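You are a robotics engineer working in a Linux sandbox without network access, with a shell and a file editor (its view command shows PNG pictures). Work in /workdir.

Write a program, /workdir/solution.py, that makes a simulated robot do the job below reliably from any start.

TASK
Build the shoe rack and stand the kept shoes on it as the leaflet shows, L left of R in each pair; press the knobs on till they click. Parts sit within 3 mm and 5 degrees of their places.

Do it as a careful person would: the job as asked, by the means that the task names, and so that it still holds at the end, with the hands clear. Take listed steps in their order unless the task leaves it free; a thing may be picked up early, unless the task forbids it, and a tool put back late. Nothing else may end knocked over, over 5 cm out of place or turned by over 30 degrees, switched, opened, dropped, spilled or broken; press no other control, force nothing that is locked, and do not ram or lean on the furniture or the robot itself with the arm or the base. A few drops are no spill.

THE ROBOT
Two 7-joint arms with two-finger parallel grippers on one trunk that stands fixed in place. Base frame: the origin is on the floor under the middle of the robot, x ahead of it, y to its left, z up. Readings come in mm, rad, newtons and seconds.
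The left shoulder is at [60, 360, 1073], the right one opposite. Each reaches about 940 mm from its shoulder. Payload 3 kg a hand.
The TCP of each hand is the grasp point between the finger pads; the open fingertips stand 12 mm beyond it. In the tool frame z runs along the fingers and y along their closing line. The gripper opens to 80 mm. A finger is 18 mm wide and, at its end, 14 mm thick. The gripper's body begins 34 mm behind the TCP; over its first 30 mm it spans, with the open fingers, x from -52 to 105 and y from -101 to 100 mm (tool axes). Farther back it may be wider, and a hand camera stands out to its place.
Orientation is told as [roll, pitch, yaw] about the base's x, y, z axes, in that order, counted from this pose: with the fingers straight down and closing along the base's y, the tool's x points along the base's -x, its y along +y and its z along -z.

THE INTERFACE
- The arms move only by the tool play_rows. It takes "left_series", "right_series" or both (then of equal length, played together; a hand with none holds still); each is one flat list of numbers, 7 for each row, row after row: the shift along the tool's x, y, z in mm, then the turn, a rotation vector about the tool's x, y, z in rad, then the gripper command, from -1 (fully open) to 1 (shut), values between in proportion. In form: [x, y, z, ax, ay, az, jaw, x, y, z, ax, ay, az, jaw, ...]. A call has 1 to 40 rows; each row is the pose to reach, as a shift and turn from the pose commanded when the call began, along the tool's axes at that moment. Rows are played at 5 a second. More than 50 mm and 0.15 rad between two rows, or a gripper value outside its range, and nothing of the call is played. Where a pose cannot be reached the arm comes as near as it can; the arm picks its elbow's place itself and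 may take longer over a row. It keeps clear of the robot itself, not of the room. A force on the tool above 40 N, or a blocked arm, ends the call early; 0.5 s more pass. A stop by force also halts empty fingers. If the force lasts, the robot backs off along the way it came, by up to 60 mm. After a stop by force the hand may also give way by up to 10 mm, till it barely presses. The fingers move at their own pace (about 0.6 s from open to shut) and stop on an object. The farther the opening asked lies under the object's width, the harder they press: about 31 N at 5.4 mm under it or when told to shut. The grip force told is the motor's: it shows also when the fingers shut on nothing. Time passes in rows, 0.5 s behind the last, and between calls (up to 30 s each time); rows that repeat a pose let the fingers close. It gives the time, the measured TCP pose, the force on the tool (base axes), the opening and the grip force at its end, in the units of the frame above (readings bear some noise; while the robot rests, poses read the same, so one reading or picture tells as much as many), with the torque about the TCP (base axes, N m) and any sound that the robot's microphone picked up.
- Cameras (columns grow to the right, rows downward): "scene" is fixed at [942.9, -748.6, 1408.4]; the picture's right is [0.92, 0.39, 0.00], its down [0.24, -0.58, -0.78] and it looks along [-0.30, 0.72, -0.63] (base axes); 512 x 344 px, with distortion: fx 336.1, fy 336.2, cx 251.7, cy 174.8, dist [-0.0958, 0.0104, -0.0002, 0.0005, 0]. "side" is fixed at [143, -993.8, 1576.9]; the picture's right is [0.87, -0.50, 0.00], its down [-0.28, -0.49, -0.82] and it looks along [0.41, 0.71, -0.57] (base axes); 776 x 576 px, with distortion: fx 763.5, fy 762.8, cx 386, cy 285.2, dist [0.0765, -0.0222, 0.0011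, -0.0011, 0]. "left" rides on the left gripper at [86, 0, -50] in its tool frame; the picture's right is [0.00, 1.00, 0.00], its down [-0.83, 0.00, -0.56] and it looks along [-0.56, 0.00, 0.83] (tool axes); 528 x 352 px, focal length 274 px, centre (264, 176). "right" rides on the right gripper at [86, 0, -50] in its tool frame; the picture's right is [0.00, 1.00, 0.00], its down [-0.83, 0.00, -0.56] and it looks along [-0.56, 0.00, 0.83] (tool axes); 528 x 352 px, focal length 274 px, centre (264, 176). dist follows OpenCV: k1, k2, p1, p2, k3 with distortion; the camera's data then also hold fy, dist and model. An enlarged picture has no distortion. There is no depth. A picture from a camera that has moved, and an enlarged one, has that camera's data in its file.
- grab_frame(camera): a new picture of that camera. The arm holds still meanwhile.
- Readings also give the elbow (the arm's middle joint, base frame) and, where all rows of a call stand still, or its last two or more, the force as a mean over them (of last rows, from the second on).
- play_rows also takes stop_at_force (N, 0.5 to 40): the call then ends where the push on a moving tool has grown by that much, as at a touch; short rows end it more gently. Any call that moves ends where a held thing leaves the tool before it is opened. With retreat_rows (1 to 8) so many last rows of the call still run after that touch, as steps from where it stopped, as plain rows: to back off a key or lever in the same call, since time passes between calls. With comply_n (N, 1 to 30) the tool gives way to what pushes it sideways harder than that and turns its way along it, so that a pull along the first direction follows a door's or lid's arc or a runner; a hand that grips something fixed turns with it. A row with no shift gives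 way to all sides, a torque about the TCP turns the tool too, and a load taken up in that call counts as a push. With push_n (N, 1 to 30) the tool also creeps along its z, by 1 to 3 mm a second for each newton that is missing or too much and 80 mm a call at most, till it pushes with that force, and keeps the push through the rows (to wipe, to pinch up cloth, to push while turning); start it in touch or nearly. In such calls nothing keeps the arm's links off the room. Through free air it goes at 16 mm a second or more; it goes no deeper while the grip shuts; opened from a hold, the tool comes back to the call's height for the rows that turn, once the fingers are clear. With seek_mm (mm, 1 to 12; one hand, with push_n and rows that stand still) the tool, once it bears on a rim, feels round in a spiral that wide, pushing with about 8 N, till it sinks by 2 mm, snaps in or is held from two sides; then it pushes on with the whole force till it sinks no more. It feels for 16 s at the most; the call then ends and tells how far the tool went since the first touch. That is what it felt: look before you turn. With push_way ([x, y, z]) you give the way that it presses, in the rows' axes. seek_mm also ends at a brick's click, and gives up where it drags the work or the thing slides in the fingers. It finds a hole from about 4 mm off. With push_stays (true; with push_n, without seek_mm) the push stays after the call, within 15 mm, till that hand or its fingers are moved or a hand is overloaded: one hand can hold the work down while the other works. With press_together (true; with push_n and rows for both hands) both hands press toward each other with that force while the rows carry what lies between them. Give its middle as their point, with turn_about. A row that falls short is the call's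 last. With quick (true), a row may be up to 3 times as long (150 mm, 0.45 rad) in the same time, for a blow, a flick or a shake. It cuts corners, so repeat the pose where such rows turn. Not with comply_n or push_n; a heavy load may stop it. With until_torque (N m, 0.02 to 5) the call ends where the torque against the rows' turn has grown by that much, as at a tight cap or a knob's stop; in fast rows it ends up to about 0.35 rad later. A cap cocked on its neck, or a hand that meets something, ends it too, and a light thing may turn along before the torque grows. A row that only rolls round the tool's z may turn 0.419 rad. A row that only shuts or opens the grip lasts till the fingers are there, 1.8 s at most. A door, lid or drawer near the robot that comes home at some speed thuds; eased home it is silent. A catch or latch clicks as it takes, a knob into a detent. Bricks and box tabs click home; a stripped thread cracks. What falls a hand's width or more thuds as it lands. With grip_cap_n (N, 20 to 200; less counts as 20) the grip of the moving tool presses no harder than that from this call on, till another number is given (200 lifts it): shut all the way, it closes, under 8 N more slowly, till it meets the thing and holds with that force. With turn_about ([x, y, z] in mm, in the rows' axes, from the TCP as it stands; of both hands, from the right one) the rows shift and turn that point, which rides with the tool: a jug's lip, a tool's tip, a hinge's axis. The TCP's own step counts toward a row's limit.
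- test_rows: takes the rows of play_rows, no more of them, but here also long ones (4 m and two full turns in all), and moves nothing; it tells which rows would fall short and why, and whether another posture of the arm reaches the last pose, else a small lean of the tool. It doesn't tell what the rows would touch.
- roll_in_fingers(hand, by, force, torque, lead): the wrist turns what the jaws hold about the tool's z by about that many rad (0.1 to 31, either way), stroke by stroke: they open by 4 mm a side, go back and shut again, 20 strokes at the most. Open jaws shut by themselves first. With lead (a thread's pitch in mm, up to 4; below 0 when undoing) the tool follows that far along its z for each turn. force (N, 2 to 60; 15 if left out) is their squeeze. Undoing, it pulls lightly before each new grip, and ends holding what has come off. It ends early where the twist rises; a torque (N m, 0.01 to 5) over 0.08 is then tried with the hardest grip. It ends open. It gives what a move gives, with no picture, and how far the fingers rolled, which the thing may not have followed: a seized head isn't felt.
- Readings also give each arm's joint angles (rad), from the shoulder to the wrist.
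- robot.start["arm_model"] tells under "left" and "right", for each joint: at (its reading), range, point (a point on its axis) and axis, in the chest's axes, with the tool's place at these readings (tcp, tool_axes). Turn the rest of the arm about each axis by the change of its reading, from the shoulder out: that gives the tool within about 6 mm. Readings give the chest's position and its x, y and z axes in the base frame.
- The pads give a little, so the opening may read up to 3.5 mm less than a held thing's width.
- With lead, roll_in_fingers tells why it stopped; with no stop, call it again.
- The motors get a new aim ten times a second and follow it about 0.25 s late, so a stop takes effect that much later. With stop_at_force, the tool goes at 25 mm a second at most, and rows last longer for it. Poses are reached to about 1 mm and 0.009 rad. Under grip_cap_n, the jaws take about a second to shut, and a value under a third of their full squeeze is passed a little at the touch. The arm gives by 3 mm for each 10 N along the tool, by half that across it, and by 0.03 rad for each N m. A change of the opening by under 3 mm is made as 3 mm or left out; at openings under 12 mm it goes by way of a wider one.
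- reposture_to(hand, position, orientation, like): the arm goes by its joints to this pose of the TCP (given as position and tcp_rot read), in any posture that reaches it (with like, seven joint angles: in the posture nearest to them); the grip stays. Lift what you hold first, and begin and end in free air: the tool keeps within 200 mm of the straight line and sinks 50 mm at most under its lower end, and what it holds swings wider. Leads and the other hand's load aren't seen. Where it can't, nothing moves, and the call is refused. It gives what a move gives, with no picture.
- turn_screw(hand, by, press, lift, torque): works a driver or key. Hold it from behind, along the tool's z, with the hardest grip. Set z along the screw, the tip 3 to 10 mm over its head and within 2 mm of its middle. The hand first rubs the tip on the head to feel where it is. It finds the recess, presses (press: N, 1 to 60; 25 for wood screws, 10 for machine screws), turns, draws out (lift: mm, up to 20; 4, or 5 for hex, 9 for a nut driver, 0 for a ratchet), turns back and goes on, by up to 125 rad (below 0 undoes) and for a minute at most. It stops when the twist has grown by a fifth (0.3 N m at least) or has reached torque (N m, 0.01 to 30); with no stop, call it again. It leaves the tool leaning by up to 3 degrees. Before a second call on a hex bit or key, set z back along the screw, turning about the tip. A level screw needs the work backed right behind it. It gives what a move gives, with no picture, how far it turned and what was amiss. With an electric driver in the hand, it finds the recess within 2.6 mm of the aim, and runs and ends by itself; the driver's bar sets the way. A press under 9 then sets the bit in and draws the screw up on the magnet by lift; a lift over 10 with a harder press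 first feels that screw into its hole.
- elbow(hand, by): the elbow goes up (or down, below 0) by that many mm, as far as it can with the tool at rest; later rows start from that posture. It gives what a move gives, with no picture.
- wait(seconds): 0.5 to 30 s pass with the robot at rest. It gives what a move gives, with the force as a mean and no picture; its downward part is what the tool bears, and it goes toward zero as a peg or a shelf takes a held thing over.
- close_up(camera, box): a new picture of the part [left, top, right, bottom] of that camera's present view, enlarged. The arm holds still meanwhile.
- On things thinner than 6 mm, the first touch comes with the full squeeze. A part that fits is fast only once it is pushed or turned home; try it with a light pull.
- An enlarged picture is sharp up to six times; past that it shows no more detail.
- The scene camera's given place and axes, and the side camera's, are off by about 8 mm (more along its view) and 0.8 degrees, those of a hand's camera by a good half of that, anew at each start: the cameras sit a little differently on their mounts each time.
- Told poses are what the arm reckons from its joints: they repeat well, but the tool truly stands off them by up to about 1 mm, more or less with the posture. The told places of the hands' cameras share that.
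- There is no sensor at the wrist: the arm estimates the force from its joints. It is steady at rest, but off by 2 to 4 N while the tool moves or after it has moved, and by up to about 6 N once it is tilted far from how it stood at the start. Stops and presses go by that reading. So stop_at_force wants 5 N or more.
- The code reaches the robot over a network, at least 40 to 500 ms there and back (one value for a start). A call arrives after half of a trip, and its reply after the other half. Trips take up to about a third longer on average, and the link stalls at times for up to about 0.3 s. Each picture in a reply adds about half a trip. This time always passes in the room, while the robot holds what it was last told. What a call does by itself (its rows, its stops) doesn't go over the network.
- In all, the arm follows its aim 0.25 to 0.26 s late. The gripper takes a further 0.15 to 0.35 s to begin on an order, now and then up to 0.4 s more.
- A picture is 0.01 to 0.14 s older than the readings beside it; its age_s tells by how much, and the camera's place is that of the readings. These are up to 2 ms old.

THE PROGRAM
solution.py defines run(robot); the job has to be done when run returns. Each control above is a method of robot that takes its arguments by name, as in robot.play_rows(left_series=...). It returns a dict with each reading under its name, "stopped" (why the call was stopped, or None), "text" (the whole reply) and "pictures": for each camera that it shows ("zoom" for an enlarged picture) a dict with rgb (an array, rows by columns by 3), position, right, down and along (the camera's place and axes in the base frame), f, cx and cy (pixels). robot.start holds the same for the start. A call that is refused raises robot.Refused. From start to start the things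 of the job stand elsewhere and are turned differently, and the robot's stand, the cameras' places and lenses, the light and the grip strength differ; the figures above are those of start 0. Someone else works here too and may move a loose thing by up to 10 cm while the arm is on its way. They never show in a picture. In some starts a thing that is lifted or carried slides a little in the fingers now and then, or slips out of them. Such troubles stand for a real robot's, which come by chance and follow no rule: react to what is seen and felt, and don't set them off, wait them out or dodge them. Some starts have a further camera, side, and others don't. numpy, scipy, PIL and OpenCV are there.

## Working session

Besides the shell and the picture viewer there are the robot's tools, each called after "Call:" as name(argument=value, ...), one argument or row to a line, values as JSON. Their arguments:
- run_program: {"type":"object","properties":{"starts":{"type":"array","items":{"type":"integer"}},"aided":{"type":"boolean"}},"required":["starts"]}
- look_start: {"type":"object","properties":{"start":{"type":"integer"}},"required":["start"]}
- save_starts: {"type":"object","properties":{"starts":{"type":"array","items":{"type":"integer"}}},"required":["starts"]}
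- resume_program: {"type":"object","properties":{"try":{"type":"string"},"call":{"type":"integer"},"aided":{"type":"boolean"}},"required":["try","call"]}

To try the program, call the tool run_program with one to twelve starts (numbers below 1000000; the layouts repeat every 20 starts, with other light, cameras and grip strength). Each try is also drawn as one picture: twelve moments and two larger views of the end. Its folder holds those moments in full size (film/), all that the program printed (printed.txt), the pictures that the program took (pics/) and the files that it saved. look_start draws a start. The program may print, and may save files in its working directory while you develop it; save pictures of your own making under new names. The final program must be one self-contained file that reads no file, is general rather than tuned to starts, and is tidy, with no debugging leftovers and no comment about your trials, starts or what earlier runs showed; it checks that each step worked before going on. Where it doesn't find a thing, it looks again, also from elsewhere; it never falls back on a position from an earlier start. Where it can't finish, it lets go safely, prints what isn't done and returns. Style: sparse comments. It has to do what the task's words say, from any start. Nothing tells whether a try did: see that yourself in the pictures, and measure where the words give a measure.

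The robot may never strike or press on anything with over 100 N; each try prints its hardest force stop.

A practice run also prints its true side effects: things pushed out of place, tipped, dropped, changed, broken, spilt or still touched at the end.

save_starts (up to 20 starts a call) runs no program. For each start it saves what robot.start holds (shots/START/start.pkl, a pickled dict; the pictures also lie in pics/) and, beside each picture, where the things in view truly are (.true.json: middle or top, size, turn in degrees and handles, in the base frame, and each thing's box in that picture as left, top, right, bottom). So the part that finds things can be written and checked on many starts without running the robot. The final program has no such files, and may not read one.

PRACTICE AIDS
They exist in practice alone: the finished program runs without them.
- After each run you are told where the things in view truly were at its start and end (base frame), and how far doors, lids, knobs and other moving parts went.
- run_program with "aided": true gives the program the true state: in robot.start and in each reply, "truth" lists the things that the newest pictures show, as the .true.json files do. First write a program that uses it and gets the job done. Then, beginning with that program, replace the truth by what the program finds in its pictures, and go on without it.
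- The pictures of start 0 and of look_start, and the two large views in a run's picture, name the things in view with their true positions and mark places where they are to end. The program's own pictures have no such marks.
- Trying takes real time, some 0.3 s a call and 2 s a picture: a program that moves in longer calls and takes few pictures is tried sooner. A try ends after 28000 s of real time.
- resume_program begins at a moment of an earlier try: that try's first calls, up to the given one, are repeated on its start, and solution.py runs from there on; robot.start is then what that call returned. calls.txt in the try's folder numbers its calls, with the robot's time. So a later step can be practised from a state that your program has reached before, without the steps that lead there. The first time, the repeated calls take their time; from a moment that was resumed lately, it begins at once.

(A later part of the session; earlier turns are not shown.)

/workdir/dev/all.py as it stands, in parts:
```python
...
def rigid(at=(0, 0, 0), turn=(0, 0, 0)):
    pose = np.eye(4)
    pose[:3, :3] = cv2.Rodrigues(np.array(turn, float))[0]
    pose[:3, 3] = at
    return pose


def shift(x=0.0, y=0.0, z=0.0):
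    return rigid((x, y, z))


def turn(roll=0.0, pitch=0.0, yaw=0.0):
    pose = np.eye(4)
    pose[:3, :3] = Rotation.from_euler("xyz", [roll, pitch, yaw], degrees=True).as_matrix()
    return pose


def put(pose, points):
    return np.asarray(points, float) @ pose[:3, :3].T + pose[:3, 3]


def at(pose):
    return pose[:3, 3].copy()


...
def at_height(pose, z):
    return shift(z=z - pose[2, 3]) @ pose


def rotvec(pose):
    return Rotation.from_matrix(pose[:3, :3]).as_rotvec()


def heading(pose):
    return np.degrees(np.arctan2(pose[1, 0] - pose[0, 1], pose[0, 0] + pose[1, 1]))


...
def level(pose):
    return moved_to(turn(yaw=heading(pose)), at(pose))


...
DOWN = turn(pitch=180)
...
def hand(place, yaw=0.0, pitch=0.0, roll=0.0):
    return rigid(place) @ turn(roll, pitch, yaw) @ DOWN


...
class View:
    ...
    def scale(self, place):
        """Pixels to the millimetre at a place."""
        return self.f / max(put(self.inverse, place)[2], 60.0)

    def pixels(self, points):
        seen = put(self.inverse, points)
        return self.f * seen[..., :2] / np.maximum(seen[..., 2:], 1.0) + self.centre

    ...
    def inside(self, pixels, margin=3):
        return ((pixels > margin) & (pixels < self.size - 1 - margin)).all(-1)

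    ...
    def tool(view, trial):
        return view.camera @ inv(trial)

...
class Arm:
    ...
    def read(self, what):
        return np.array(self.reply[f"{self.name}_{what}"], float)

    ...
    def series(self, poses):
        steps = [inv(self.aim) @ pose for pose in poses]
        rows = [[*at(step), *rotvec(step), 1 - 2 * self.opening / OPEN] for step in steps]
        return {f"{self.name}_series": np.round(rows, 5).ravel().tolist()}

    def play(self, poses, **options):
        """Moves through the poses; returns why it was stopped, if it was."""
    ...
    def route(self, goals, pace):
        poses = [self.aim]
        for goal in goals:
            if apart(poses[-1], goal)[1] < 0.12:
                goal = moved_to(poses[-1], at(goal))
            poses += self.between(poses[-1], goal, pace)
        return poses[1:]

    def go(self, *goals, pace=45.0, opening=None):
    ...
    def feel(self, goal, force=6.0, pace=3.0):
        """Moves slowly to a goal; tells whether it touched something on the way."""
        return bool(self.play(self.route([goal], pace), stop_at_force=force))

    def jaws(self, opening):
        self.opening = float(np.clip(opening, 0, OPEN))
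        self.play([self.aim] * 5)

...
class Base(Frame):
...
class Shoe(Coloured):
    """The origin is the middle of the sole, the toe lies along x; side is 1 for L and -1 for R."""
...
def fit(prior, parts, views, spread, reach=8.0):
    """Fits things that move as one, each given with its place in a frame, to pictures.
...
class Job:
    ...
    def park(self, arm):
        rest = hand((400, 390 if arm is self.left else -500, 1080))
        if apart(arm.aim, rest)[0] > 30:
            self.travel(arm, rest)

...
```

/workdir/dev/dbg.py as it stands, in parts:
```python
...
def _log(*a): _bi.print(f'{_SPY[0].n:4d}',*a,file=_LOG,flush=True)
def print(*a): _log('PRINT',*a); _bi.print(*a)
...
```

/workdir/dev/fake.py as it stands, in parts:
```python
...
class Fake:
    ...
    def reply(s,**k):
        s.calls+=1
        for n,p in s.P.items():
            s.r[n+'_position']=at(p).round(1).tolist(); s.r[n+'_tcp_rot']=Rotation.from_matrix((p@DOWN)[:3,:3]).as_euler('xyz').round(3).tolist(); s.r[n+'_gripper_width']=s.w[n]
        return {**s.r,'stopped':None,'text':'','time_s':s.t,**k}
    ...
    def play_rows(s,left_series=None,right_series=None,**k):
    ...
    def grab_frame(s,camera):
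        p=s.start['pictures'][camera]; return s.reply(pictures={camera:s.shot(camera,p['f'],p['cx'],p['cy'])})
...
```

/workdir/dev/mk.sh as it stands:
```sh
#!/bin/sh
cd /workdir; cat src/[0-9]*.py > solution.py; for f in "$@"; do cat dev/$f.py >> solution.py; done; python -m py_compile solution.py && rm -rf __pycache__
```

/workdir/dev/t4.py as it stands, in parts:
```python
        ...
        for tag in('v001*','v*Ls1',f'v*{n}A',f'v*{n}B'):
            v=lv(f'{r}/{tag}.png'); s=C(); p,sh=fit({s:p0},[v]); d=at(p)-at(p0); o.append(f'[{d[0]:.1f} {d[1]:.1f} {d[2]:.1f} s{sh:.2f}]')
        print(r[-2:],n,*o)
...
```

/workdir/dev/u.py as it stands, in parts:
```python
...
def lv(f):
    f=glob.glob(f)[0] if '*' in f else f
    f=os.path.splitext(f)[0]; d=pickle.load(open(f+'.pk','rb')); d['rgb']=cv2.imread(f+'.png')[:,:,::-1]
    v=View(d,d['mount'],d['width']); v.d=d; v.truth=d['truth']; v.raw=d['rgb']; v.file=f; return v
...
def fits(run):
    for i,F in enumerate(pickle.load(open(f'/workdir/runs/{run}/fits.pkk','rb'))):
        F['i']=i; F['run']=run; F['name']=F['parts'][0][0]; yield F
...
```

Call:
run_program(
  starts=[34,54,1],
  aided=true,
)

```text
start 34: the program ran to its end; ended at 684 s after 301 calls; force stops 1, the hardest at 40 N; side effects: none; picture: runs/017_start34/film.png
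truly, at the start (base frame, mm): shoe rack base middle [604.0, 9.0, 757.0], turned -92.0 degrees; slatted rack shelf middle [554.0, 446.0, 751.0], turned 3.0 degrees; rack post middle [464.0, 237.0, 823.0], turned -93.0 degrees; rack post middle [539.0, 234.0, 823.0], turned -93.0 degrees; rack post middle [614.0, 230.0, 823.0], turned -93.0 degrees; rack post middle [689.0, 227.0, 823.0], turned -93.0 degrees; toddler boot middle [636.0, -401.0, 784.0], turned -84.0 degrees; toddler boot middle [468.0, -240.0, 784.0], turned -91.0 degrees; toddler strap shoe middle [471.0, -324.0, 767.0], turned -85.0 degrees; toddler strap shoe middle [630.0, -234.0, 767.0], turned -90.0 degrees; toddler trainer middle [474.0, -407.0, 774.0], turned -92.0 degrees; toddler trainer middle [633.0, -317.0, 774.0], turned -86.0 degrees; rack knob middle [444.0, 60.0, 756.0], turned 82.0 degrees; rack knob middle [436.0, 7.0, 756.0], turned 82.0 degrees; rack knob middle [429.0, -47.0, 756.0], turned 82.0 degrees; rack knob middle [422.0, -100.0, 756.0], turned 82.0 degrees
truly, at the end (base frame, mm): shoe rack base middle [604.0, 9.0, 757.0], turned -92.0 degrees; slatted rack shelf middle [561.0, 446.0, 751.0], turned 1.0 degrees; rack post middle [464.0, 237.0, 823.0], turned -93.0 degrees; rack post middle [539.0, 234.0, 823.0], turned -93.0 degrees; rack post middle [614.0, 230.0, 823.0], turned -93.0 degrees; rack post middle [689.0, 227.0, 823.0], turned -93.0 degrees; toddler boot middle [636.0, -401.0, 784.0], turned -84.0 degrees; toddler boot middle [468.0, -240.0, 784.0], turned -91.0 degrees; toddler strap shoe middle [471.0, -324.0, 767.0], turned -85.0 degrees; toddler strap shoe middle [630.0, -234.0, 767.0], turned -90.0 degrees; toddler trainer middle [474.0, -407.0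, 774.0], turned -92.0 degrees; toddler trainer middle [633.0, -317.0, 774.0], turned -86.0 degrees; rack knob middle [473.0, 61.0, 756.0], turned 78.0 degrees; rack knob middle [455.0, 6.0, 756.0], turned 80.0 degrees; rack knob middle [445.0, -47.0, 756.0], turned 80.0 degrees; rack knob middle [436.0, -100.0, 756.0], turned 80.0 degrees

start 54: the program ran to its end; ended at 683 s after 304 calls; force stops 1, the hardest at 40 N; side effects: none; picture: runs/017_start54/film.png
truly, at the start (base frame, mm): shoe rack base middle [604.0, 9.0, 757.0], turned -92.0 degrees; slatted rack shelf middle [554.0, 446.0, 751.0], turned 3.0 degrees; rack post middle [465.0, 237.0, 823.0], turned -93.0 degrees; rack post middle [539.0, 233.0, 823.0], turned -93.0 degrees; rack post middle [614.0, 230.0, 823.0], turned -93.0 degrees; rack post middle [689.0, 226.0, 823.0], turned -93.0 degrees; toddler boot middle [636.0, -401.0, 784.0], turned -84.0 degrees; toddler boot middle [468.0, -240.0, 784.0], turned -91.0 degrees; toddler strap shoe middle [471.0, -324.0, 767.0], turned -85.0 degrees; toddler strap shoe middle [630.0, -234.0, 767.0], turned -90.0 degrees; toddler trainer middle [474.0, -407.0, 774.0], turned -92.0 degrees; toddler trainer middle [633.0, -317.0, 774.0], turned -86.0 degrees; rack knob middle [444.0, 60.0, 756.0], turned 82.0 degrees; rack knob middle [436.0, 7.0, 756.0], turned 82.0 degrees; rack knob middle [429.0, -47.0, 756.0], turned 82.0 degrees; rack knob middle [421.0, -100.0, 756.0], turned 82.0 degrees
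truly, at the end (base frame, mm): shoe rack base middle [604.0, 9.0, 757.0], turned -92.0 degrees; slatted rack shelf middle [508.0, 488.0, 751.0], turned 3.0 degrees; rack post middle [465.0, 237.0, 823.0], turned -93.0 degrees; rack post middle [539.0, 233.0, 823.0], turned -93.0 degrees; rack post middle [614.0, 230.0, 823.0], turned -93.0 degrees; rack post middle [689.0, 226.0, 823.0], turned -93.0 degrees; toddler boot middle [636.0, -401.0, 784.0], turned -84.0 degrees; toddler boot middle [468.0, -240.0, 784.0], turned -91.0 degrees; toddler strap shoe middle [471.0, -324.0, 767.0], turned -85.0 degrees; toddler strap shoe middle [630.0, -234.0, 767.0], turned -90.0 degrees; toddler trainer middle [474.0, -407.0, 774.0], turned -92.0 degrees; toddler trainer middle [633.0, -317.0, 774.0], turned -86.0 degrees; rack knob middle [463.0, 58.0, 756.0], turned 77.0 degrees; rack knob middle [436.0, 0.0, 756.0], turned 89.0 degrees; rack knob middle [432.0, -54.0, 756.0], turned 88.0 degrees; rack knob middle [430.0, -107.0, 756.0], turned 87.0 degrees

start 1: the program ran to its end; ended at 576 s after 295 calls; force stops 0; side effects: none; picture: runs/017_start1/film.png
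truly, at the start (base frame, mm): shoe rack base middle [656.0, 51.0, 757.0], turned -90.0 degrees; slatted rack shelf middle [629.0, 494.0, 751.0], turned 124.0 degrees; rack post middle [487.0, 262.0, 823.0], turned -89.0 degrees; rack post middle [562.0, 263.0, 823.0], turned -89.0 degrees; rack post middle [637.0, 265.0, 823.0], turned -89.0 degrees; rack post middle [712.0, 266.0, 823.0], turned -89.0 degrees; toddler boot middle [685.0, -346.0, 784.0], turned -86.0 degrees; toddler boot middle [523.0, -179.0, 784.0], turned -93.0 degrees; toddler strap shoe middle [523.0, -263.0, 767.0], turned -87.0 degrees; toddler strap shoe middle [685.0, -179.0, 767.0], turned -92.0 degrees; toddler trainer middle [523.0, -346.0, 774.0], turned -94.0 degrees; toddler trainer middle [685.0, -262.0, 774.0], turned -88.0 degrees; rack knob middle [499.0, 97.0, 756.0], turned 81.0 degrees; rack knob middle [491.0, 43.0, 756.0], turned 81.0 degrees; rack knob middle [483.0, -10.0, 756.0], turned 81.0 degrees; rack knob middle [475.0, -63.0, 756.0], turned 81.0 degrees
truly, at the end (base frame, mm): shoe rack base middle [656.0, 51.0, 757.0], turned -90.0 degrees; slatted rack shelf middle [665.0, 458.0, 751.0], turned 129.0 degrees; rack post middle [487.0, 262.0, 823.0], turned -89.0 degrees; rack post middle [562.0, 263.0, 823.0], turned -89.0 degrees; rack post middle [637.0, 265.0, 823.0], turned -89.0 degrees; rack post middle [712.0, 266.0, 823.0], turned -89.0 degrees; toddler boot middle [685.0, -346.0, 784.0], turned -86.0 degrees; toddler boot middle [523.0, -179.0, 784.0], turned -93.0 degrees; toddler strap shoe middle [523.0, -263.0, 767.0], turned -87.0 degrees; toddler strap shoe middle [685.0, -179.0, 767.0], turned -92.0 degrees; toddler trainer middle [523.0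, -346.0, 774.0], turned -94.0 degrees; toddler trainer middle [685.0, -262.0, 774.0], turned -88.0 degrees; rack knob middle [480.0, 97.0, 756.0], turned 77.0 degrees; rack knob middle [502.0, 44.0, 756.0], turned 89.0 degrees; rack knob middle [501.0, -12.0, 756.0], turned 89.0 degrees; rack knob middle [492.0, -67.0, 756.0], turned 85.0 degrees
```

```bash
cd /workdir; for s in 34 54 1; do echo $s; dev/lg 017_start$s 0 999 " R " | cut -d' ' -f4- ; done
```

```text
34
knob 0 764.3 23.3 -2 -1 0 0 0 [0.2 0.1 -0.8] 1 
knob 0 764.3 23.3 0 -2 -2 -1 0 [-0.9 0. -0.5] 0 
knob 0 764.1 23.1 -1 0 0 2 0 [-0.7 0.6 -0.9] 1 
knob 0 764.2 23.3 -1 -1 0 1 0 [0.8 0.7 -1.1] 0 
shelf 2.5 764.8 9.9 -2 -3 -3 -3 -2 [-0.3 -1.2 2.5] 2 
shelf 1 763.2 9.9 -5 -5 -3 -2 -2 [0.5 0.3 1.2] 1 
shelf -0.5 761.1 9.9 -5 -4 -4 -3 -1 [0.5 0.2 1.2] 1 
shelf 2.5 764.8 9.9 -5 -5 -3 -3 -2 [-0.5 -0.7 2.1] 2 
shelf 1 763.1 9.9 -3 -4 -3 -3 0 [0.9 0.3 95.4] 0 stopped in row 6 thud
shelf -0.5 761.4 9.9 -3 -4 -3 -2 -2 [-0.7 -0.2 0.5] 1 
shelf 2.5 764.9 9.9 -4 -4 -3 -2 -2 [0.5 -0.5 2.2] 2 
shelf 1 762.5 9.9 -4 -3 -4 -4 0 [0.2 -0.2 6.8] 2 
shelf -0.5 761.7 9.9 -3 -4 -3 -2 -2 [0.4 0.5 1.4] 1 
shelf 2.5 764.1 9.9 -4 -3 -3 0 [2.3 4.6 190.7] 0 stopped in row 9 thud
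shelf 1 762.9 9.9 -4 -5 -4 -3 -3 [0.3 0.3 1.8] 1 
shelf -0.5 761.3 9.9 -4 -4 -4 -3 -3 [-0.3 1. 1.6] 1 
shelf 2.5 764.2 9.9 -4 -7 -5 -2 -2 [0.3 0.2 2.9] 2 
shelf 1 763.4 9.9 -3 -4 -5 -4 -1 [-0.5 0.6 1.4] 1 
shelf -0.5 761.5 9.9 -3 -6 -3 -5 -3 [0.1 -0. 1.3] 1 
knob 0 764.3 23.3 -2 -2 -2 0 0 [-0.1 0.3 -0.5] 1 
knob 0 764.4 23.3 -1 0 0 -2 1 [0.2 -1.2 -0.4] 0 
knob 0 764.3 23.3 -1 -2 -1 0 0 [-0.6 0.1 -0.4] 0 
knob 0 764.2 23.3 -1 -1 -1 -1 0 [-0.2 -0.1 -2.2] 2 
54
knob 0 764.3 23.3 -2 -1 -1 -1 -1 [-0.3 -1. -0.5] 0 
knob 0 764.5 23.3 0 -1 -1 -2 -1 [-0.8 -0.4 -0.4] 2 
knob 0 764.4 23.3 -1 -2 -1 -1 -1 [-0.1 0. -0.8] 0 
knob 0 764.2 23.0 -2 -2 -2 -1 -1 [0.1 0. -1.6] 2 
shelf 2.5 764.9 9.8 -4 -5 -3 -5 -2 [-1.1 -1.1 2.4] 2 
shelf 1 762.9 9.8 -4 -4 -3 -4 -4 [-0.8 0.1 1.] 1 
shelf -0.5 761.7 9.8 -4 -3 -4 -4 -3 [-0. -0.6 1.1] 0 
shelf 2.5 764.7 9.8 -4 -4 -4 -4 -2 [0.4 0. 2.4] 1 
shelf 1 762.8 9.8 -4 -4 -3 -3 -3 [0.6 -0.9 1.7] 1 
shelf -0.5 761.7 9.8 -4 -4 -4 -3 -4 [-0.6 0.3 1.2] 1 
shelf 2.5 764.7 9.8 -3 -5 -3 -4 -3 [-0.2 -0.6 2.] 2 
shelf 1 762.7 9.8 -4 -4 -3 -4 -4 [0.7 -0.3 2.3] 1 
shelf -0.5 761.5 0.0 -2 -1 0 1 0 [48.3 -47.7 19.7] 0 
shelf 2.5 764.5 9.8 -4 -4 -4 -4 -2 [0.6 -0.1 2.3] 2 
shelf 1 762.8 9.8 -5 -4 -3 -4 -4 [-0.3 0.2 1.4] 1 
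shelf -0.5 761.3 9.8 -5 -5 -3 -4 -2 [-0.4 0.2 0.6] 1 
shelf 2.5 764.1 9.8 -5 -4 -4 -4 -3 [-0.2 0.1 2.3] 2 
shelf 1 763.1 9.8 -4 -5 -4 -3 -4 [-0.3 0.5 1.4] 1 
shelf -0.5 761.5 9.8 -4 -5 -3 -3 -3 [0.1 -0.2 0.6] 1 
knob 0 764.3 23.3 -1 -1 0 -1 0 [-0.5 -0.8 -1.5] 1 
knob 0 764.4 23.3 -2 -1 0 -1 0 [0. -0.7 -0.5] 2 
knob 0 764.3 23.3 -1 0 -1 -2 0 [-0.2 -0.4 -1.1] 3 
knob 0 764.4 23.3 -2 -1 -1 -1 1 [0.1 -0.7 -0.9] 2 
1
knob 0 764.2 23.1 0 2 1 1 2 [-0.1 -0.4 -1.2] 0 
knob 0 764.1 23.1 1 1 2 1 2 [-0.8 -0.8 -0.7] 1 
knob 0 764.2 23.1 0 1 1 2 2 [0. -0.4 -0.8] 0 
knob 0 764.4 23.1 2 1 3 1 2 [-0.1 0.4 -1.5] 0 
shelf 2.5 765.3 9.9 -3 -2 -2 -2 0 [0.2 0.3 0.8] 1 
shelf 1 763.1 9.9 -3 -2 -3 -2 -2 [-0.3 -0.1 1.3] 1 
shelf -0.5 761.3 9.9 -2 -1 -2 -2 -2 [0.9 0.3 0.4] 0 
shelf 2.5 764.4 9.9 -2 -3 -2 -3 -2 [-0. -0.5 1.7] 1 
shelf 1 762.9 9.9 -2 -3 -1 -1 -1 [0. 0.1 0.5] 1 
shelf -0.5 761.6 9.9 -2 -2 -2 -3 -2 [-0.9 -0.3 1.1] 0 
shelf 2.5 764.2 9.9 -2 1 [-6. -43.1 173.5] 0 stopped in row 9 
shelf 1 762.7 9.9 -2 -4 -2 -3 -2 [-0.4 -0.7 0.7] 1 
shelf -0.5 761.5 9.9 2 [0.1 -1.2 30.2] 0 stopped in row 5 
shelf 2.5 764.3 9.9 -2 -2 -3 -2 -2 [-1.1 -0.9 1.5] 1 
shelf 1 763.0 9.9 -2 -4 -2 -1 -2 [0.2 -0.4 0.3] 1 
shelf -0.5 761.5 9.9 -4 -2 -1 -2 -2 [-0.5 0.2 0.3] 0 
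shelf 2.5 764.4 9.9 -1 -3 -2 -2 -1 [0.1 0.7 1.3] 1 
shelf 1 762.5 9.9 -2 -3 -2 -1 0 [-0.1 -1.4 12.9] 4 
shelf -0.5 761.5 9.9 -2 -1 -1 -1 -2 [0.2 -0.7 1.1] 1 
knob 0 764.3 23.1 1 -1 2 2 1 [-1.2 -1. -0.6] 3 
knob 0 764.4 23.1 0 3 2 1 2 [-1.1 -0.7 -1.6] 2 
knob 0 764.1 23.1 1 0 1 1 2 [0.4 -0. -0.2] 1 
knob 0 764.3 23.1 1 -1 2 1 2 [0.5 -0.1 -1.3] 4 
```

```bash
cd /workdir; grep -h -B2 "passed its limit" runs/017_start34/log.txt runs/017_start54/log.txt | cut -c1-150
cat > dev/x17.py <<'E'

def _run(robot):
    J=Job(robot); a=J.right; J.park(J.left); a.go(hand((480,-260,1080),0,10))
    def T(n,near): return min([t for t in robot.grab_frame(camera=a.name)['truth'] if n in t['name']],key=lambda t:norm(np.subtract(t['centre'],near)))
    for n in ['boot','strap shoe','trainer']*6:
        t=T(n,(400,-250,750)); G=Shoe.GRIPS[n][0]; w=G.width+16
        if t['tilt']>5: _log('R',n,'lies',t); continue
        g=rigid([*t['centre'][:2],744])@turn(yaw=t['yaw']+90)@hand(G.place,G.yaws[0])
        try:
            a.go(shift(z=180)@g,shift(z=25)@g,opening=w); a.feel(g,8,5); a.jaws(0); o=[a.width]
            c0=put(inv(a.pose),t['centre'])
            for p,pace in((shift(z=30)@g,8),(shift(z=190)@g,25),(shift(0,-80,190)@g@turn(yaw=30),30),(shift(z=190)@g,30),(shift(z=20)@g,25)):
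                s=a.play(a.route([p,p],pace))
                if s: break
            t=T(n,at(a.pose))
            _log('R',n,*o,put(inv(a.pose),t['centre'])-c0,t['tilt'],(s or '')[:17],a.reply.get('heard') or '')
            if not s: a.feel(shift(z=-1)@g)
            a.jaws(w); a.go(shift(z=180)@g)
        except Trouble as e: _log('R',e); break
    a.go(hand((480,-260,1080))); a=J.left; b=J.right
    for k in range(4):
        a.go(at_height(a.aim,1050),hand((520,400,1100),0,10),opening=26); t=T('shelf',(0,0,0)); P=rigid([*t['centre'][:2],762])@turn(yaw=t['yaw']); H=hand((-79,0,0),-90)
        g=min((P@turn(yaw=s)@H for s in(0,180)),key=lambda g:g[0,3]+g[1,3]); S=shift(540,240,1000)
        try:
            a.go(shift(z=180)@g,shift(z=25)@g); a.feel(g,8,5); a.jaws(0)
            if a.width>5: a.go(at_height(g,1000),S@H); break
        except Trouble as e: _log('R',e)
    t=T('shelf',(0,0,0)); _log('R',t)
    H2=hand((40,-147,t['centre'][2]-989+1),0); b.go(shift(0,-100,60)@S@H2,shift(z=30)@S@H2,opening=42); b.go(S@H2,pace=6); b.jaws(0); _log('R',b.width,at(b.pose))
    for k in range(16):
        D=[shift(0,-60*np.sin(u),50*(1-np.cos(u))) for u in np.linspace(0,6*np.pi,41)[1:]]
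        r=robot.play_rows(**a.series([d@a.aim for d in D]),**b.series([d@b.aim for d in D])); t=T('shelf',(0,0,0))
        _log('R',r['left_gripper_width'],r['right_gripper_width'],t['centre'],t['tilt'],r['left_wrist_force'],r['right_wrist_force'],r['stopped'])
        if r['stopped']: break
E
dev/mk.sh dbg x17
```

```text
  92 R shelf -0.5 761.1 9.9 -5 -4 -4 -3 -1 [0.5 0.2 1.2] 1  
  93 feel left [475.5, 441.1, 761.2] [  0.   0. -87.] F [1.4, -1.0, -0.7] w 9.9 34.1   t219
  94 jaws left [475.5, 441.1, 761.1] [  0.   0. -87.] F [0.7, -0.3, 0.7] w 25.8 0.2 stopped in row 1 (left hand): the force on the tool passed its lim
--
  92 R shelf -0.5 761.7 9.8 -4 -3 -4 -4 -3 [-0.  -0.6  1.1] 0  
  93 feel left [475.2, 441.3, 761.5] [  0.   0. -87.] F [0.8, -1.4, -2.4] w 9.8 33.8   t213
  94 jaws left [475.3, 441.2, 761.4] [ -0.   0. -87.] F [1.5, -1.9, -0.6] w 25.9 0.0 stopped in row 1 (left hand): the force on the tool passed its li
```

Call:
run_program(
  starts=[34,1],
  aided=true,
)

```text
start 34: the program ran to its end; ended at 562 s after 215 calls; force stops 0; side effects: none; picture: runs/018_start34/film.png
truly, at the start (base frame, mm): shoe rack base middle [604.0, 9.0, 757.0], turned -92.0 degrees; slatted rack shelf middle [554.0, 446.0, 751.0], turned 3.0 degrees; rack post middle [464.0, 237.0, 823.0], turned -93.0 degrees; rack post middle [539.0, 234.0, 823.0], turned -93.0 degrees; rack post middle [614.0, 230.0, 823.0], turned -93.0 degrees; rack post middle [689.0, 227.0, 823.0], turned -93.0 degrees; toddler boot middle [636.0, -401.0, 784.0], turned -84.0 degrees; toddler boot middle [468.0, -240.0, 784.0], turned -91.0 degrees; toddler strap shoe middle [471.0, -324.0, 767.0], turned -85.0 degrees; toddler strap shoe middle [630.0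, -234.0, 767.0], turned -90.0 degrees; toddler trainer middle [474.0, -407.0, 774.0], turned -92.0 degrees; toddler trainer middle [633.0, -317.0, 774.0], turned -86.0 degrees; rack knob middle [444.0, 60.0, 756.0], turned 82.0 degrees; rack knob middle [436.0, 7.0, 756.0], turned 82.0 degrees; rack knob middle [429.0, -47.0, 756.0], turned 82.0 degrees; rack knob middle [422.0, -100.0, 756.0], turned 82.0 degrees
truly, at the end (base frame, mm): shoe rack base middle [604.0, 9.0, 757.0], turned -92.0 degrees; slatted rack shelf middle [572.0, 184.0, 797.0], turned 8.0 degrees; rack post middle [449.0, 105.0, 760.0], turned -2.0 degrees; rack post middle [543.0, 135.0, 794.0], turned -92.0 degrees; rack post middle [622.0, 140.0, 791.0], turned -92.0 degrees; rack post middle [686.0, 120.0, 783.0], turned 116.0 degrees; toddler boot middle [636.0, -401.0, 784.0], turned -84.0 degrees; toddler boot middle [452.0, -242.0, 784.0], turned -97.0 degrees; toddler strap shoe middle [444.0, -328.0, 769.0], turned -92.0 degrees; toddler strap shoe middle [630.0, -234.0, 767.0], turned -90.0 degrees; toddler trainer middle [494.0, -391.0, 774.0], turned -91.0 degrees; toddler trainer middle [633.0, -317.0, 774.0], turned -86.0 degrees; rack knob middle [459.0, 6.0, 756.0], turned -10.0 degrees; rack knob middle [432.0, -2.0, 756.0], turned 76.0 degrees; rack knob middle [429.0, -47.0, 756.0], turned 82.0 degrees; rack knob middle [422.0, -100.0, 756.0], turned 82.0 degrees

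start 1: the program ran to its end; ended at 551 s after 253 calls; force stops 0; side effects: post block tipped; picture: runs/018_start1/film.png
truly, at the start (base frame, mm): shoe rack base middle [656.0, 51.0, 757.0], turned -90.0 degrees; slatted rack shelf middle [629.0, 494.0, 751.0], turned 124.0 degrees; rack post middle [487.0, 262.0, 823.0], turned -89.0 degrees; rack post middle [562.0, 263.0, 823.0], turned -89.0 degrees; rack post middle [637.0, 265.0, 823.0], turned -89.0 degrees; rack post middle [712.0, 266.0, 823.0], turned -89.0 degrees; toddler boot middle [685.0, -346.0, 784.0], turned -86.0 degrees; toddler boot middle [523.0, -179.0, 784.0], turned -93.0 degrees; toddler strap shoe middle [523.0, -263.0, 767.0], turned -87.0 degrees; toddler strap shoe middle [685.0, -179.0, 767.0], turned -92.0 degrees; toddler trainer middle [523.0, -346.0, 774.0], turned -94.0 degrees; toddler trainer middle [685.0, -262.0, 774.0], turned -88.0 degrees; rack knob middle [499.0, 97.0, 756.0], turned 81.0 degrees; rack knob middle [491.0, 43.0, 756.0], turned 81.0 degrees; rack knob middle [483.0, -10.0, 756.0], turned 81.0 degrees; rack knob middle [475.0, -63.0, 756.0], turned 81.0 degrees
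truly, at the end (base frame, mm): shoe rack base middle [656.0, 51.0, 757.0], turned -90.0 degrees; slatted rack shelf middle [525.0, 263.0, 828.0], turned -3.0 degrees; rack post middle [560.0, 335.0, 810.0], turned -89.0 degrees; rack post middle [635.0, 336.0, 811.0], turned -89.0 degrees; rack post middle [710.0, 338.0, 811.0], turned -89.0 degrees; toddler boot middle [685.0, -346.0, 784.0], turned -86.0 degrees; toddler boot middle [527.0, -182.0, 784.0], turned -94.0 degrees; toddler strap shoe middle [528.0, -271.0, 767.0], turned -90.0 degrees; toddler strap shoe middle [685.0, -179.0, 767.0], turned -92.0 degrees; toddler trainer middle [524.0, -355.0, 774.0], turned -94.0 degrees; toddler trainer middle [685.0, -262.0, 774.0], turned -88.0 degrees; rack knob middle [499.0, 98.0, 756.0], turned 80.0 degrees; rack knob middle [491.0, 43.0, 756.0], turned 81.0 degrees; rack knob middle [483.0, -10.0, 756.0], turned 81.0 degrees; rack knob middle [475.0, -63.0, 756.0], turned 81.0 degrees; knob tray middle [487.0, 17.0, 746.0], turned -99.0 degrees
```

```bash
cd /workdir; for s in 34 1; do echo $s; dev/lg 018_start$s 0 999 " R " | cut -d' ' -f4- ; done
```

```text
34
boot 47.8 [-0.2 2.6 1.9] 3 
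strap shoe 36.6 [-3. -1.6 2.8] 2 
trainer 36.0 [-0.6 -1.7 0.7] 0 
boot 47.6 [0.8 4.2 5.8] 7 
strap shoe 36.9 [30.6 1.2 121.5] 6 stopped in row 6 
trainer 35.9 [0.2 -1.4 -0.3] 0 
boot 47.6 [0.7 2.5 1.] 2 
strap shoe lies {'name': 'toddler strap shoe', 'centre': [443.0, -329.0, 769.0], 'size': [54.0, 134.0, 45.0], 'yaw': -92.0, 'tilt': 6, 'foot_top_z': [740.0, 799.0]}
trainer 36.0 [0.1 -1.8 0.3] 0 
boot 47.8 [0.2 1. 1.] 3 
strap shoe lies {'name': 'toddler strap shoe', 'centre': [443.0, -328.0, 769.0], 'size': [54.0, 134.0, 45.0], 'yaw': -92.0, 'tilt': 6, 'foot_top_z': [740.0, 799.0]
trainer 36.0 [-0.4 -0.8 -0.3] 0 
boot 47.8 [0.6 1.2 1.4] 3 
strap shoe lies {'name': 'toddler strap shoe', 'centre': [443.0, -328.0, 769.0], 'size': [54.0, 134.0, 45.0], 'yaw': -92.0, 'tilt': 6, 'foot_top_z': [740.0, 799.0]
trainer 36.0 [-0.6 -1.8 -0.3] 0 
boot 47.4 [0.2 1.4 1.5] 2 
strap shoe lies {'name': 'toddler strap shoe', 'centre': [443.0, -328.0, 769.0], 'size': [54.0, 134.0, 45.0], 'yaw': -92.0, 'tilt': 6, 'foot_top_z': [740.0, 799.0]
trainer 0.0 [-19.2 25.4 -0.2] 0 
{'name': 'slatted rack shelf', 'centre': [539.0, 239.0, 988.0], 'size': [168.0, 320.0, 22.0], 'yaw': 0.0, 'tilt': 1, 'foot_top_z': [975.0, 1000.0]}
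25.8 [580.3 93.3 999.5]
9.9 25.8 [540.0, 240.0, 987.0] 1 [1.4, 1.3, -3.2] [-1.3, 0.7, 0.1] None
9.9 25.8 [539.0, 240.0, 986.0] 2 [2.7, 1.3, -2.5] [-1.6, -1.5, 1.0] None
9.9 25.8 [539.0, 241.0, 986.0] 1 [0.5, -0.2, -4.0] [-1.1, -1.5, -0.6] None
9.9 25.8 [539.0, 240.0, 986.0] 1 [-1.7, 3.1, -4.9] [-1.1, -2.1, -1.5] None
9.9 25.8 [539.0, 240.0, 986.0] 1 [-1.3, 2.3, -2.6] [1.0, -2.6, -0.3] None
9.9 25.8 [539.0, 240.0, 984.0] 2 [2.1, 0.5, -2.2] [-1.7, 0.8, 0.3] None
9.9 25.8 [539.0, 240.0, 984.0] 2 [2.9, 0.0, -3.1] [-3.3, -1.9, -1.3] None
9.9 25.8 [539.0, 240.0, 984.0] 2 [2.2, -0.2, -3.1] [-1.6, 0.5, -1.5] None
9.9 25.8 [539.0, 241.0, 983.0] 2 [2.5, -0.9, -2.8] [-1.7, 0.1, -0.6] None
0.0 0.0 [572.0, 183.0, 798.0] 14 [1.4, -1.2, 1.2] [-0.4, -0.5, -0.6] stopped in row 32 (left hand): the held thing left the tool; the commanded pose is now the mea
1
boot 47.6 [0.4 0.9 -0.7] 0 
strap shoe 36.7 [0.6 -1.8 0.2] 0 
trainer 35.9 [-0.3 -2. 0.] 0 
boot 47.3 [-0.2 0.2 -0.7] 1 
strap shoe 37.2 [-2.8 -2.3 6.5] 4 
trainer 35.9 [-0.7 -0.8 -0.3] 0 
boot 47.6 [-0.4 0. -0.4] 0 
strap shoe 36.7 [0.4 -0.4 -0.] 0 
trainer 36.1 [-0.5 -1.2 -0.4] 0 
boot 47.3 [-0.1 -0.3 -0.6] 1 
strap shoe 36.4 [-0.6 -1.2 0.5] 0 
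trainer 35.9 [-0.5 -2. -0.2] 0 
boot 47.6 [0.3 0. -0.3] 1 
strap shoe 36.4 [-0.8 -1.4 0.3] 0 
trainer 36.1 [-0.4 -1.3 0.1] 0 
boot 47.6 [1.8 -0.4 -0.6] 0 
strap shoe 36.4 [0.1 -1.5 -0.2] 0 
trainer 35.9 [0.6 -2.3 0.6] 0 
{'name': 'slatted rack shelf', 'centre': [541.0, 239.0, 989.0], 'size': [168.0, 320.0, 22.0], 'yaw': 0.0, 'tilt': 0, 'foot_top_z': [977.0, 1001.0]}
25.7 [580.1 93. 1001.]
9.6 25.5 [540.0, 239.0, 980.0] 2 [-1.0, -0.1, -1.2] [1.4, -0.1, 0.4] None
9.6 25.5 [540.0, 239.0, 978.0] 4 [0.3, -0.4, -0.9] [2.8, -1.3, -1.8] None
0.0 0.0 [527.0, 245.0, 838.0] 20 [0.7, 0.0, -0.3] [-2.9, -3.1, -0.8] stopped in row 30 (left hand): the held thing left the tool; the commanded pose is now the mea
```

```bash
cd /workdir
cd dev; cat > t9.py <<'E'
from u import *
B=Base(); D={}
for s in(14,18,6,1,33):
    log=open(f'../runs/015_start{s}/log.txt').read().split('\n'); arms=[l.split()[1] for l in log if 'elbow' in l and l.split()[1] in('left','right')][2:]
    F=[f for f in sorted(glob.glob(f'../runs/015_start{s}/v*_.png')) if 10<int(f.split('/v')[-1][:3])<23]
    P0=[f for f in fits(f'015_start{s}')][1]['pose']; P0=at_height(level(P0),774)
    for f,a in zip(F,arms):
        v=lv(f); p,sh=fit(P0,{B:np.eye(4)},[v],(10,10,5,1,1,3)); t=[t for t in v.truth if t['name'].endswith('base')][0]
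        D.setdefault((s,a),[]).append((v,p,t))
        if s in(18,1): print(s,a,round(heading(v.tool@DOWN)),round(v.tool[2,3]),f'{sh:.2f}',at(p)-t['centre']-[0,0,17],np.degrees(rotvec(p)))
def bundle(L,sp=(.3,.3,.3,1,1,1),zs=.7):
    seen=[v.pixels(put(p,B.CORNERS)) for v,p,t in L]; P0=at_height(level(L[0][1]),774)
    S=np.r_[sp[:3],np.radians(sp[3:]),10,10,zs,np.radians([.1,.1,3])]
    def un(x): x=x*S; return rigid(x[:3],x[3:6]),P0@rigid(x[6:9],x[9:])
    def cost(x):
        C,P=un(x)
        return np.r_[np.concatenate([((v.pixels(put(v.tool@inv(C)@inv(v.tool)@P,B.CORNERS))-u)/v.scale(at(P))/.5)[v.inside(u)].ravel() for (v,p,t),u in zip(L,seen)]),x]
    return un(least_squares(cost,np.zeros(12)).x)
for k,L in D.items():
    def sc(C): 
        E=np.array([at(v.tool@C@inv(v.tool)@p)-t['centre']-[0,0,17] for v,p,t in L]); return f'{E.mean(0).round(1)}{E.std(0).round(1)}'
    C,P=bundle(L); C3,_=bundle([L[i] for i in(1,2,-1)])
    print(k,len(L),at(C).round(1),np.degrees(rotvec(C)).round(2),'raw',sc(np.eye(4)),'all',sc(C),'3',sc(C3))
E
OMP_NUM_THREADS=1 python t9.py | sed 's/  */ /g'
```

```text
18 right 1 1058 0.96 [-4.29 0.29 -1.97] [-0.09 0.39 0.79]
18 right 1 928 0.95 [-3.54 0.04 -1.99] [0.11 0.27 0.83]
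18 right 91 1019 1.00 [-0.27 -3.07 -3.57] [0.29 0.13 0.83]
18 right 46 979 0.99 [-3.07 -1.33 -1.5 ] [-0.63 0.08 0.62]
18 right -44 978 0.98 [-3.15 1.59 -1.76] [ 0.65 -0.01 0.99]
18 left 1 1060 0.94 [-1.31 -1.4 -0.4 ] [-0.01 0.09 0.87]
18 left 1 929 0.94 [-1.26 -1.07 -0.73] [-0.01 0.13 0.85]
18 left -89 1020 1.00 [-0.42 -1.47 -1.69] [-0.38 0.09 0.86]
18 left -44 979 0.97 [-1.33 -1.43 -0.28] [ 0.26 -0.05 0.97]
18 left 46 980 0.97 [-1.04 -0.92 -0.44] [-0.28 -0.17 0.76]
1 right 1 1061 0.99 [-1.37 0.33 -0.62] [-0.02 0.1 0.38]
1 right 1 931 0.95 [-1.29 0.17 -0.45] [-0.04 0.18 0.34]
1 right 90 1020 1.00 [-0.71 -0.14 -1.78] [-0.01 0.05 0.39]
1 right 46 980 0.98 [-1.43 0.48 -0.83] [-0.51 -0.12 0.22]
1 right -44 980 0.99 [-1.1 0.03 -0.44] [ 0.35 -0.14 0.49]
1 left 1 1060 0.96 [ 0.23 0.53 -0.63] [-0.14 0.24 0.47]
1 left 1 930 0.93 [ 0.49 0.25 -0.73] [0.08 0.13 0.52]
1 left -89 1020 1.00 [ 1.8 1. -1.52] [-0.16 0.17 0.46]
1 left -44 979 0.99 [ 0.59 0.85 -0.34] [ 0.43 -0.06 0.66]
1 left 46 980 0.99 [ 0.62 0.53 -0.63] [-0.67 -0.13 0.33]
(14, 'right') 5 [-0. 0. -0.1] [-0.06 -0.13 0.01] raw [-1.5 -0.2 -0.6][0.4 0.3 0.3] all [-1.2 0.1 -0.5][0.1 0.5 0.2] 3 [-1.2 0.1 -0.5][0.1 0.6 0.2]
(14, 'left') 5 [ 0.1 0. -0.1] [-0.03 -0.15 -0.13] raw [-0.9 0.5 -0.4][0.3 0.2 0.2] all [-0.6 0.5 -0.3][0.2 0.3 0.2] 3 [-0.6 0.5 -0.3][0.2 0.3 0.2]
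(18, 'right') 5 [-0.5 0. -0.3] [-0.03 -0.6 0. ] raw [-2.9 -0.5 -2.2][1.4 1.6 0.7] all [-1.1 0.2 -1.8][0.4 0.3 0.7] 3 [-1.1 0.4 -1.7][0.3 0.4 0.7]
(18, 'left') 5 [-0.1 -0. -0.1] [ 0.01 -0.05 -0.18] raw [-1.1 -1.3 -0.7][0.3 0.2 0.5] all [-0.9 -1.3 -0.6][0.3 0.4 0.5] 3 [-1. -1.4 -0.6][0.2 0.4 0.5]
(6, 'right') 5 [-0.1 -0. -0.1] [-0.03 -0.07 -0.16] raw [-1. 0.1 -1.2][0.3 0.5 0.6] all [-0.8 0.2 -1.1][0.2 0.6 0.6] 3 [-0.6 0.1 -1.1][0.2 0.7 0.6]
(6, 'left') 5 [-0.1 0. -0.2] [0.07 0.14 0.21] raw [-1.3 -1.4 -1.8][0.3 0.9 0.5] all [-1.7 -1.4 -1.6][0.2 0.6 0.5] 3 [-1.8 -1.5 -1.6][0.2 0.5 0.5]
(1, 'right') 5 [-0.1 -0. -0.1] [ 0.04 -0.14 0.08] raw [-1.2 0.2 -0.8][0.3 0.2 0.5] all [-0.7 0.2 -0.7][0.2 0.4 0.5] 3 [-0.7 0.2 -0.7][0.1 0.5 0.5]
(1, 'left') 5 [-0.2 0. -0.1] [ 0.02 -0.22 -0.08] raw [ 0.7 0.6 -0.8][0.5 0.3 0.4] all [ 1.4 0.4 -0.6][0.2 0.5 0.4] 3 [ 1.3 0.4 -0.6][0.2 0.4 0.4]
(33, 'right') 5 [ 0.1 -0. -0.2] [ 0.02 -0.05 -0.01] raw [ 0.6 -0.1 -1.2][0.2 0.6 0.4] all [ 0.7 -0.1 -1. ][0.1 0.7 0.4] 3 [ 0.7 -0.1 -1.1][0.2 0.7 0.4]
(33, 'left') 6 [ 0.1 0. -0.1] [ 0.02 -0.16 -0.1 ] raw [-1.7 -1.1 -0.9][0.3 0.2 0.4] all [-1.4 -1.1 -0.8][0.1 0.5 0.4] 3 [-1.5 -1.2 -0.8][0.2 0.5 0.4]
```

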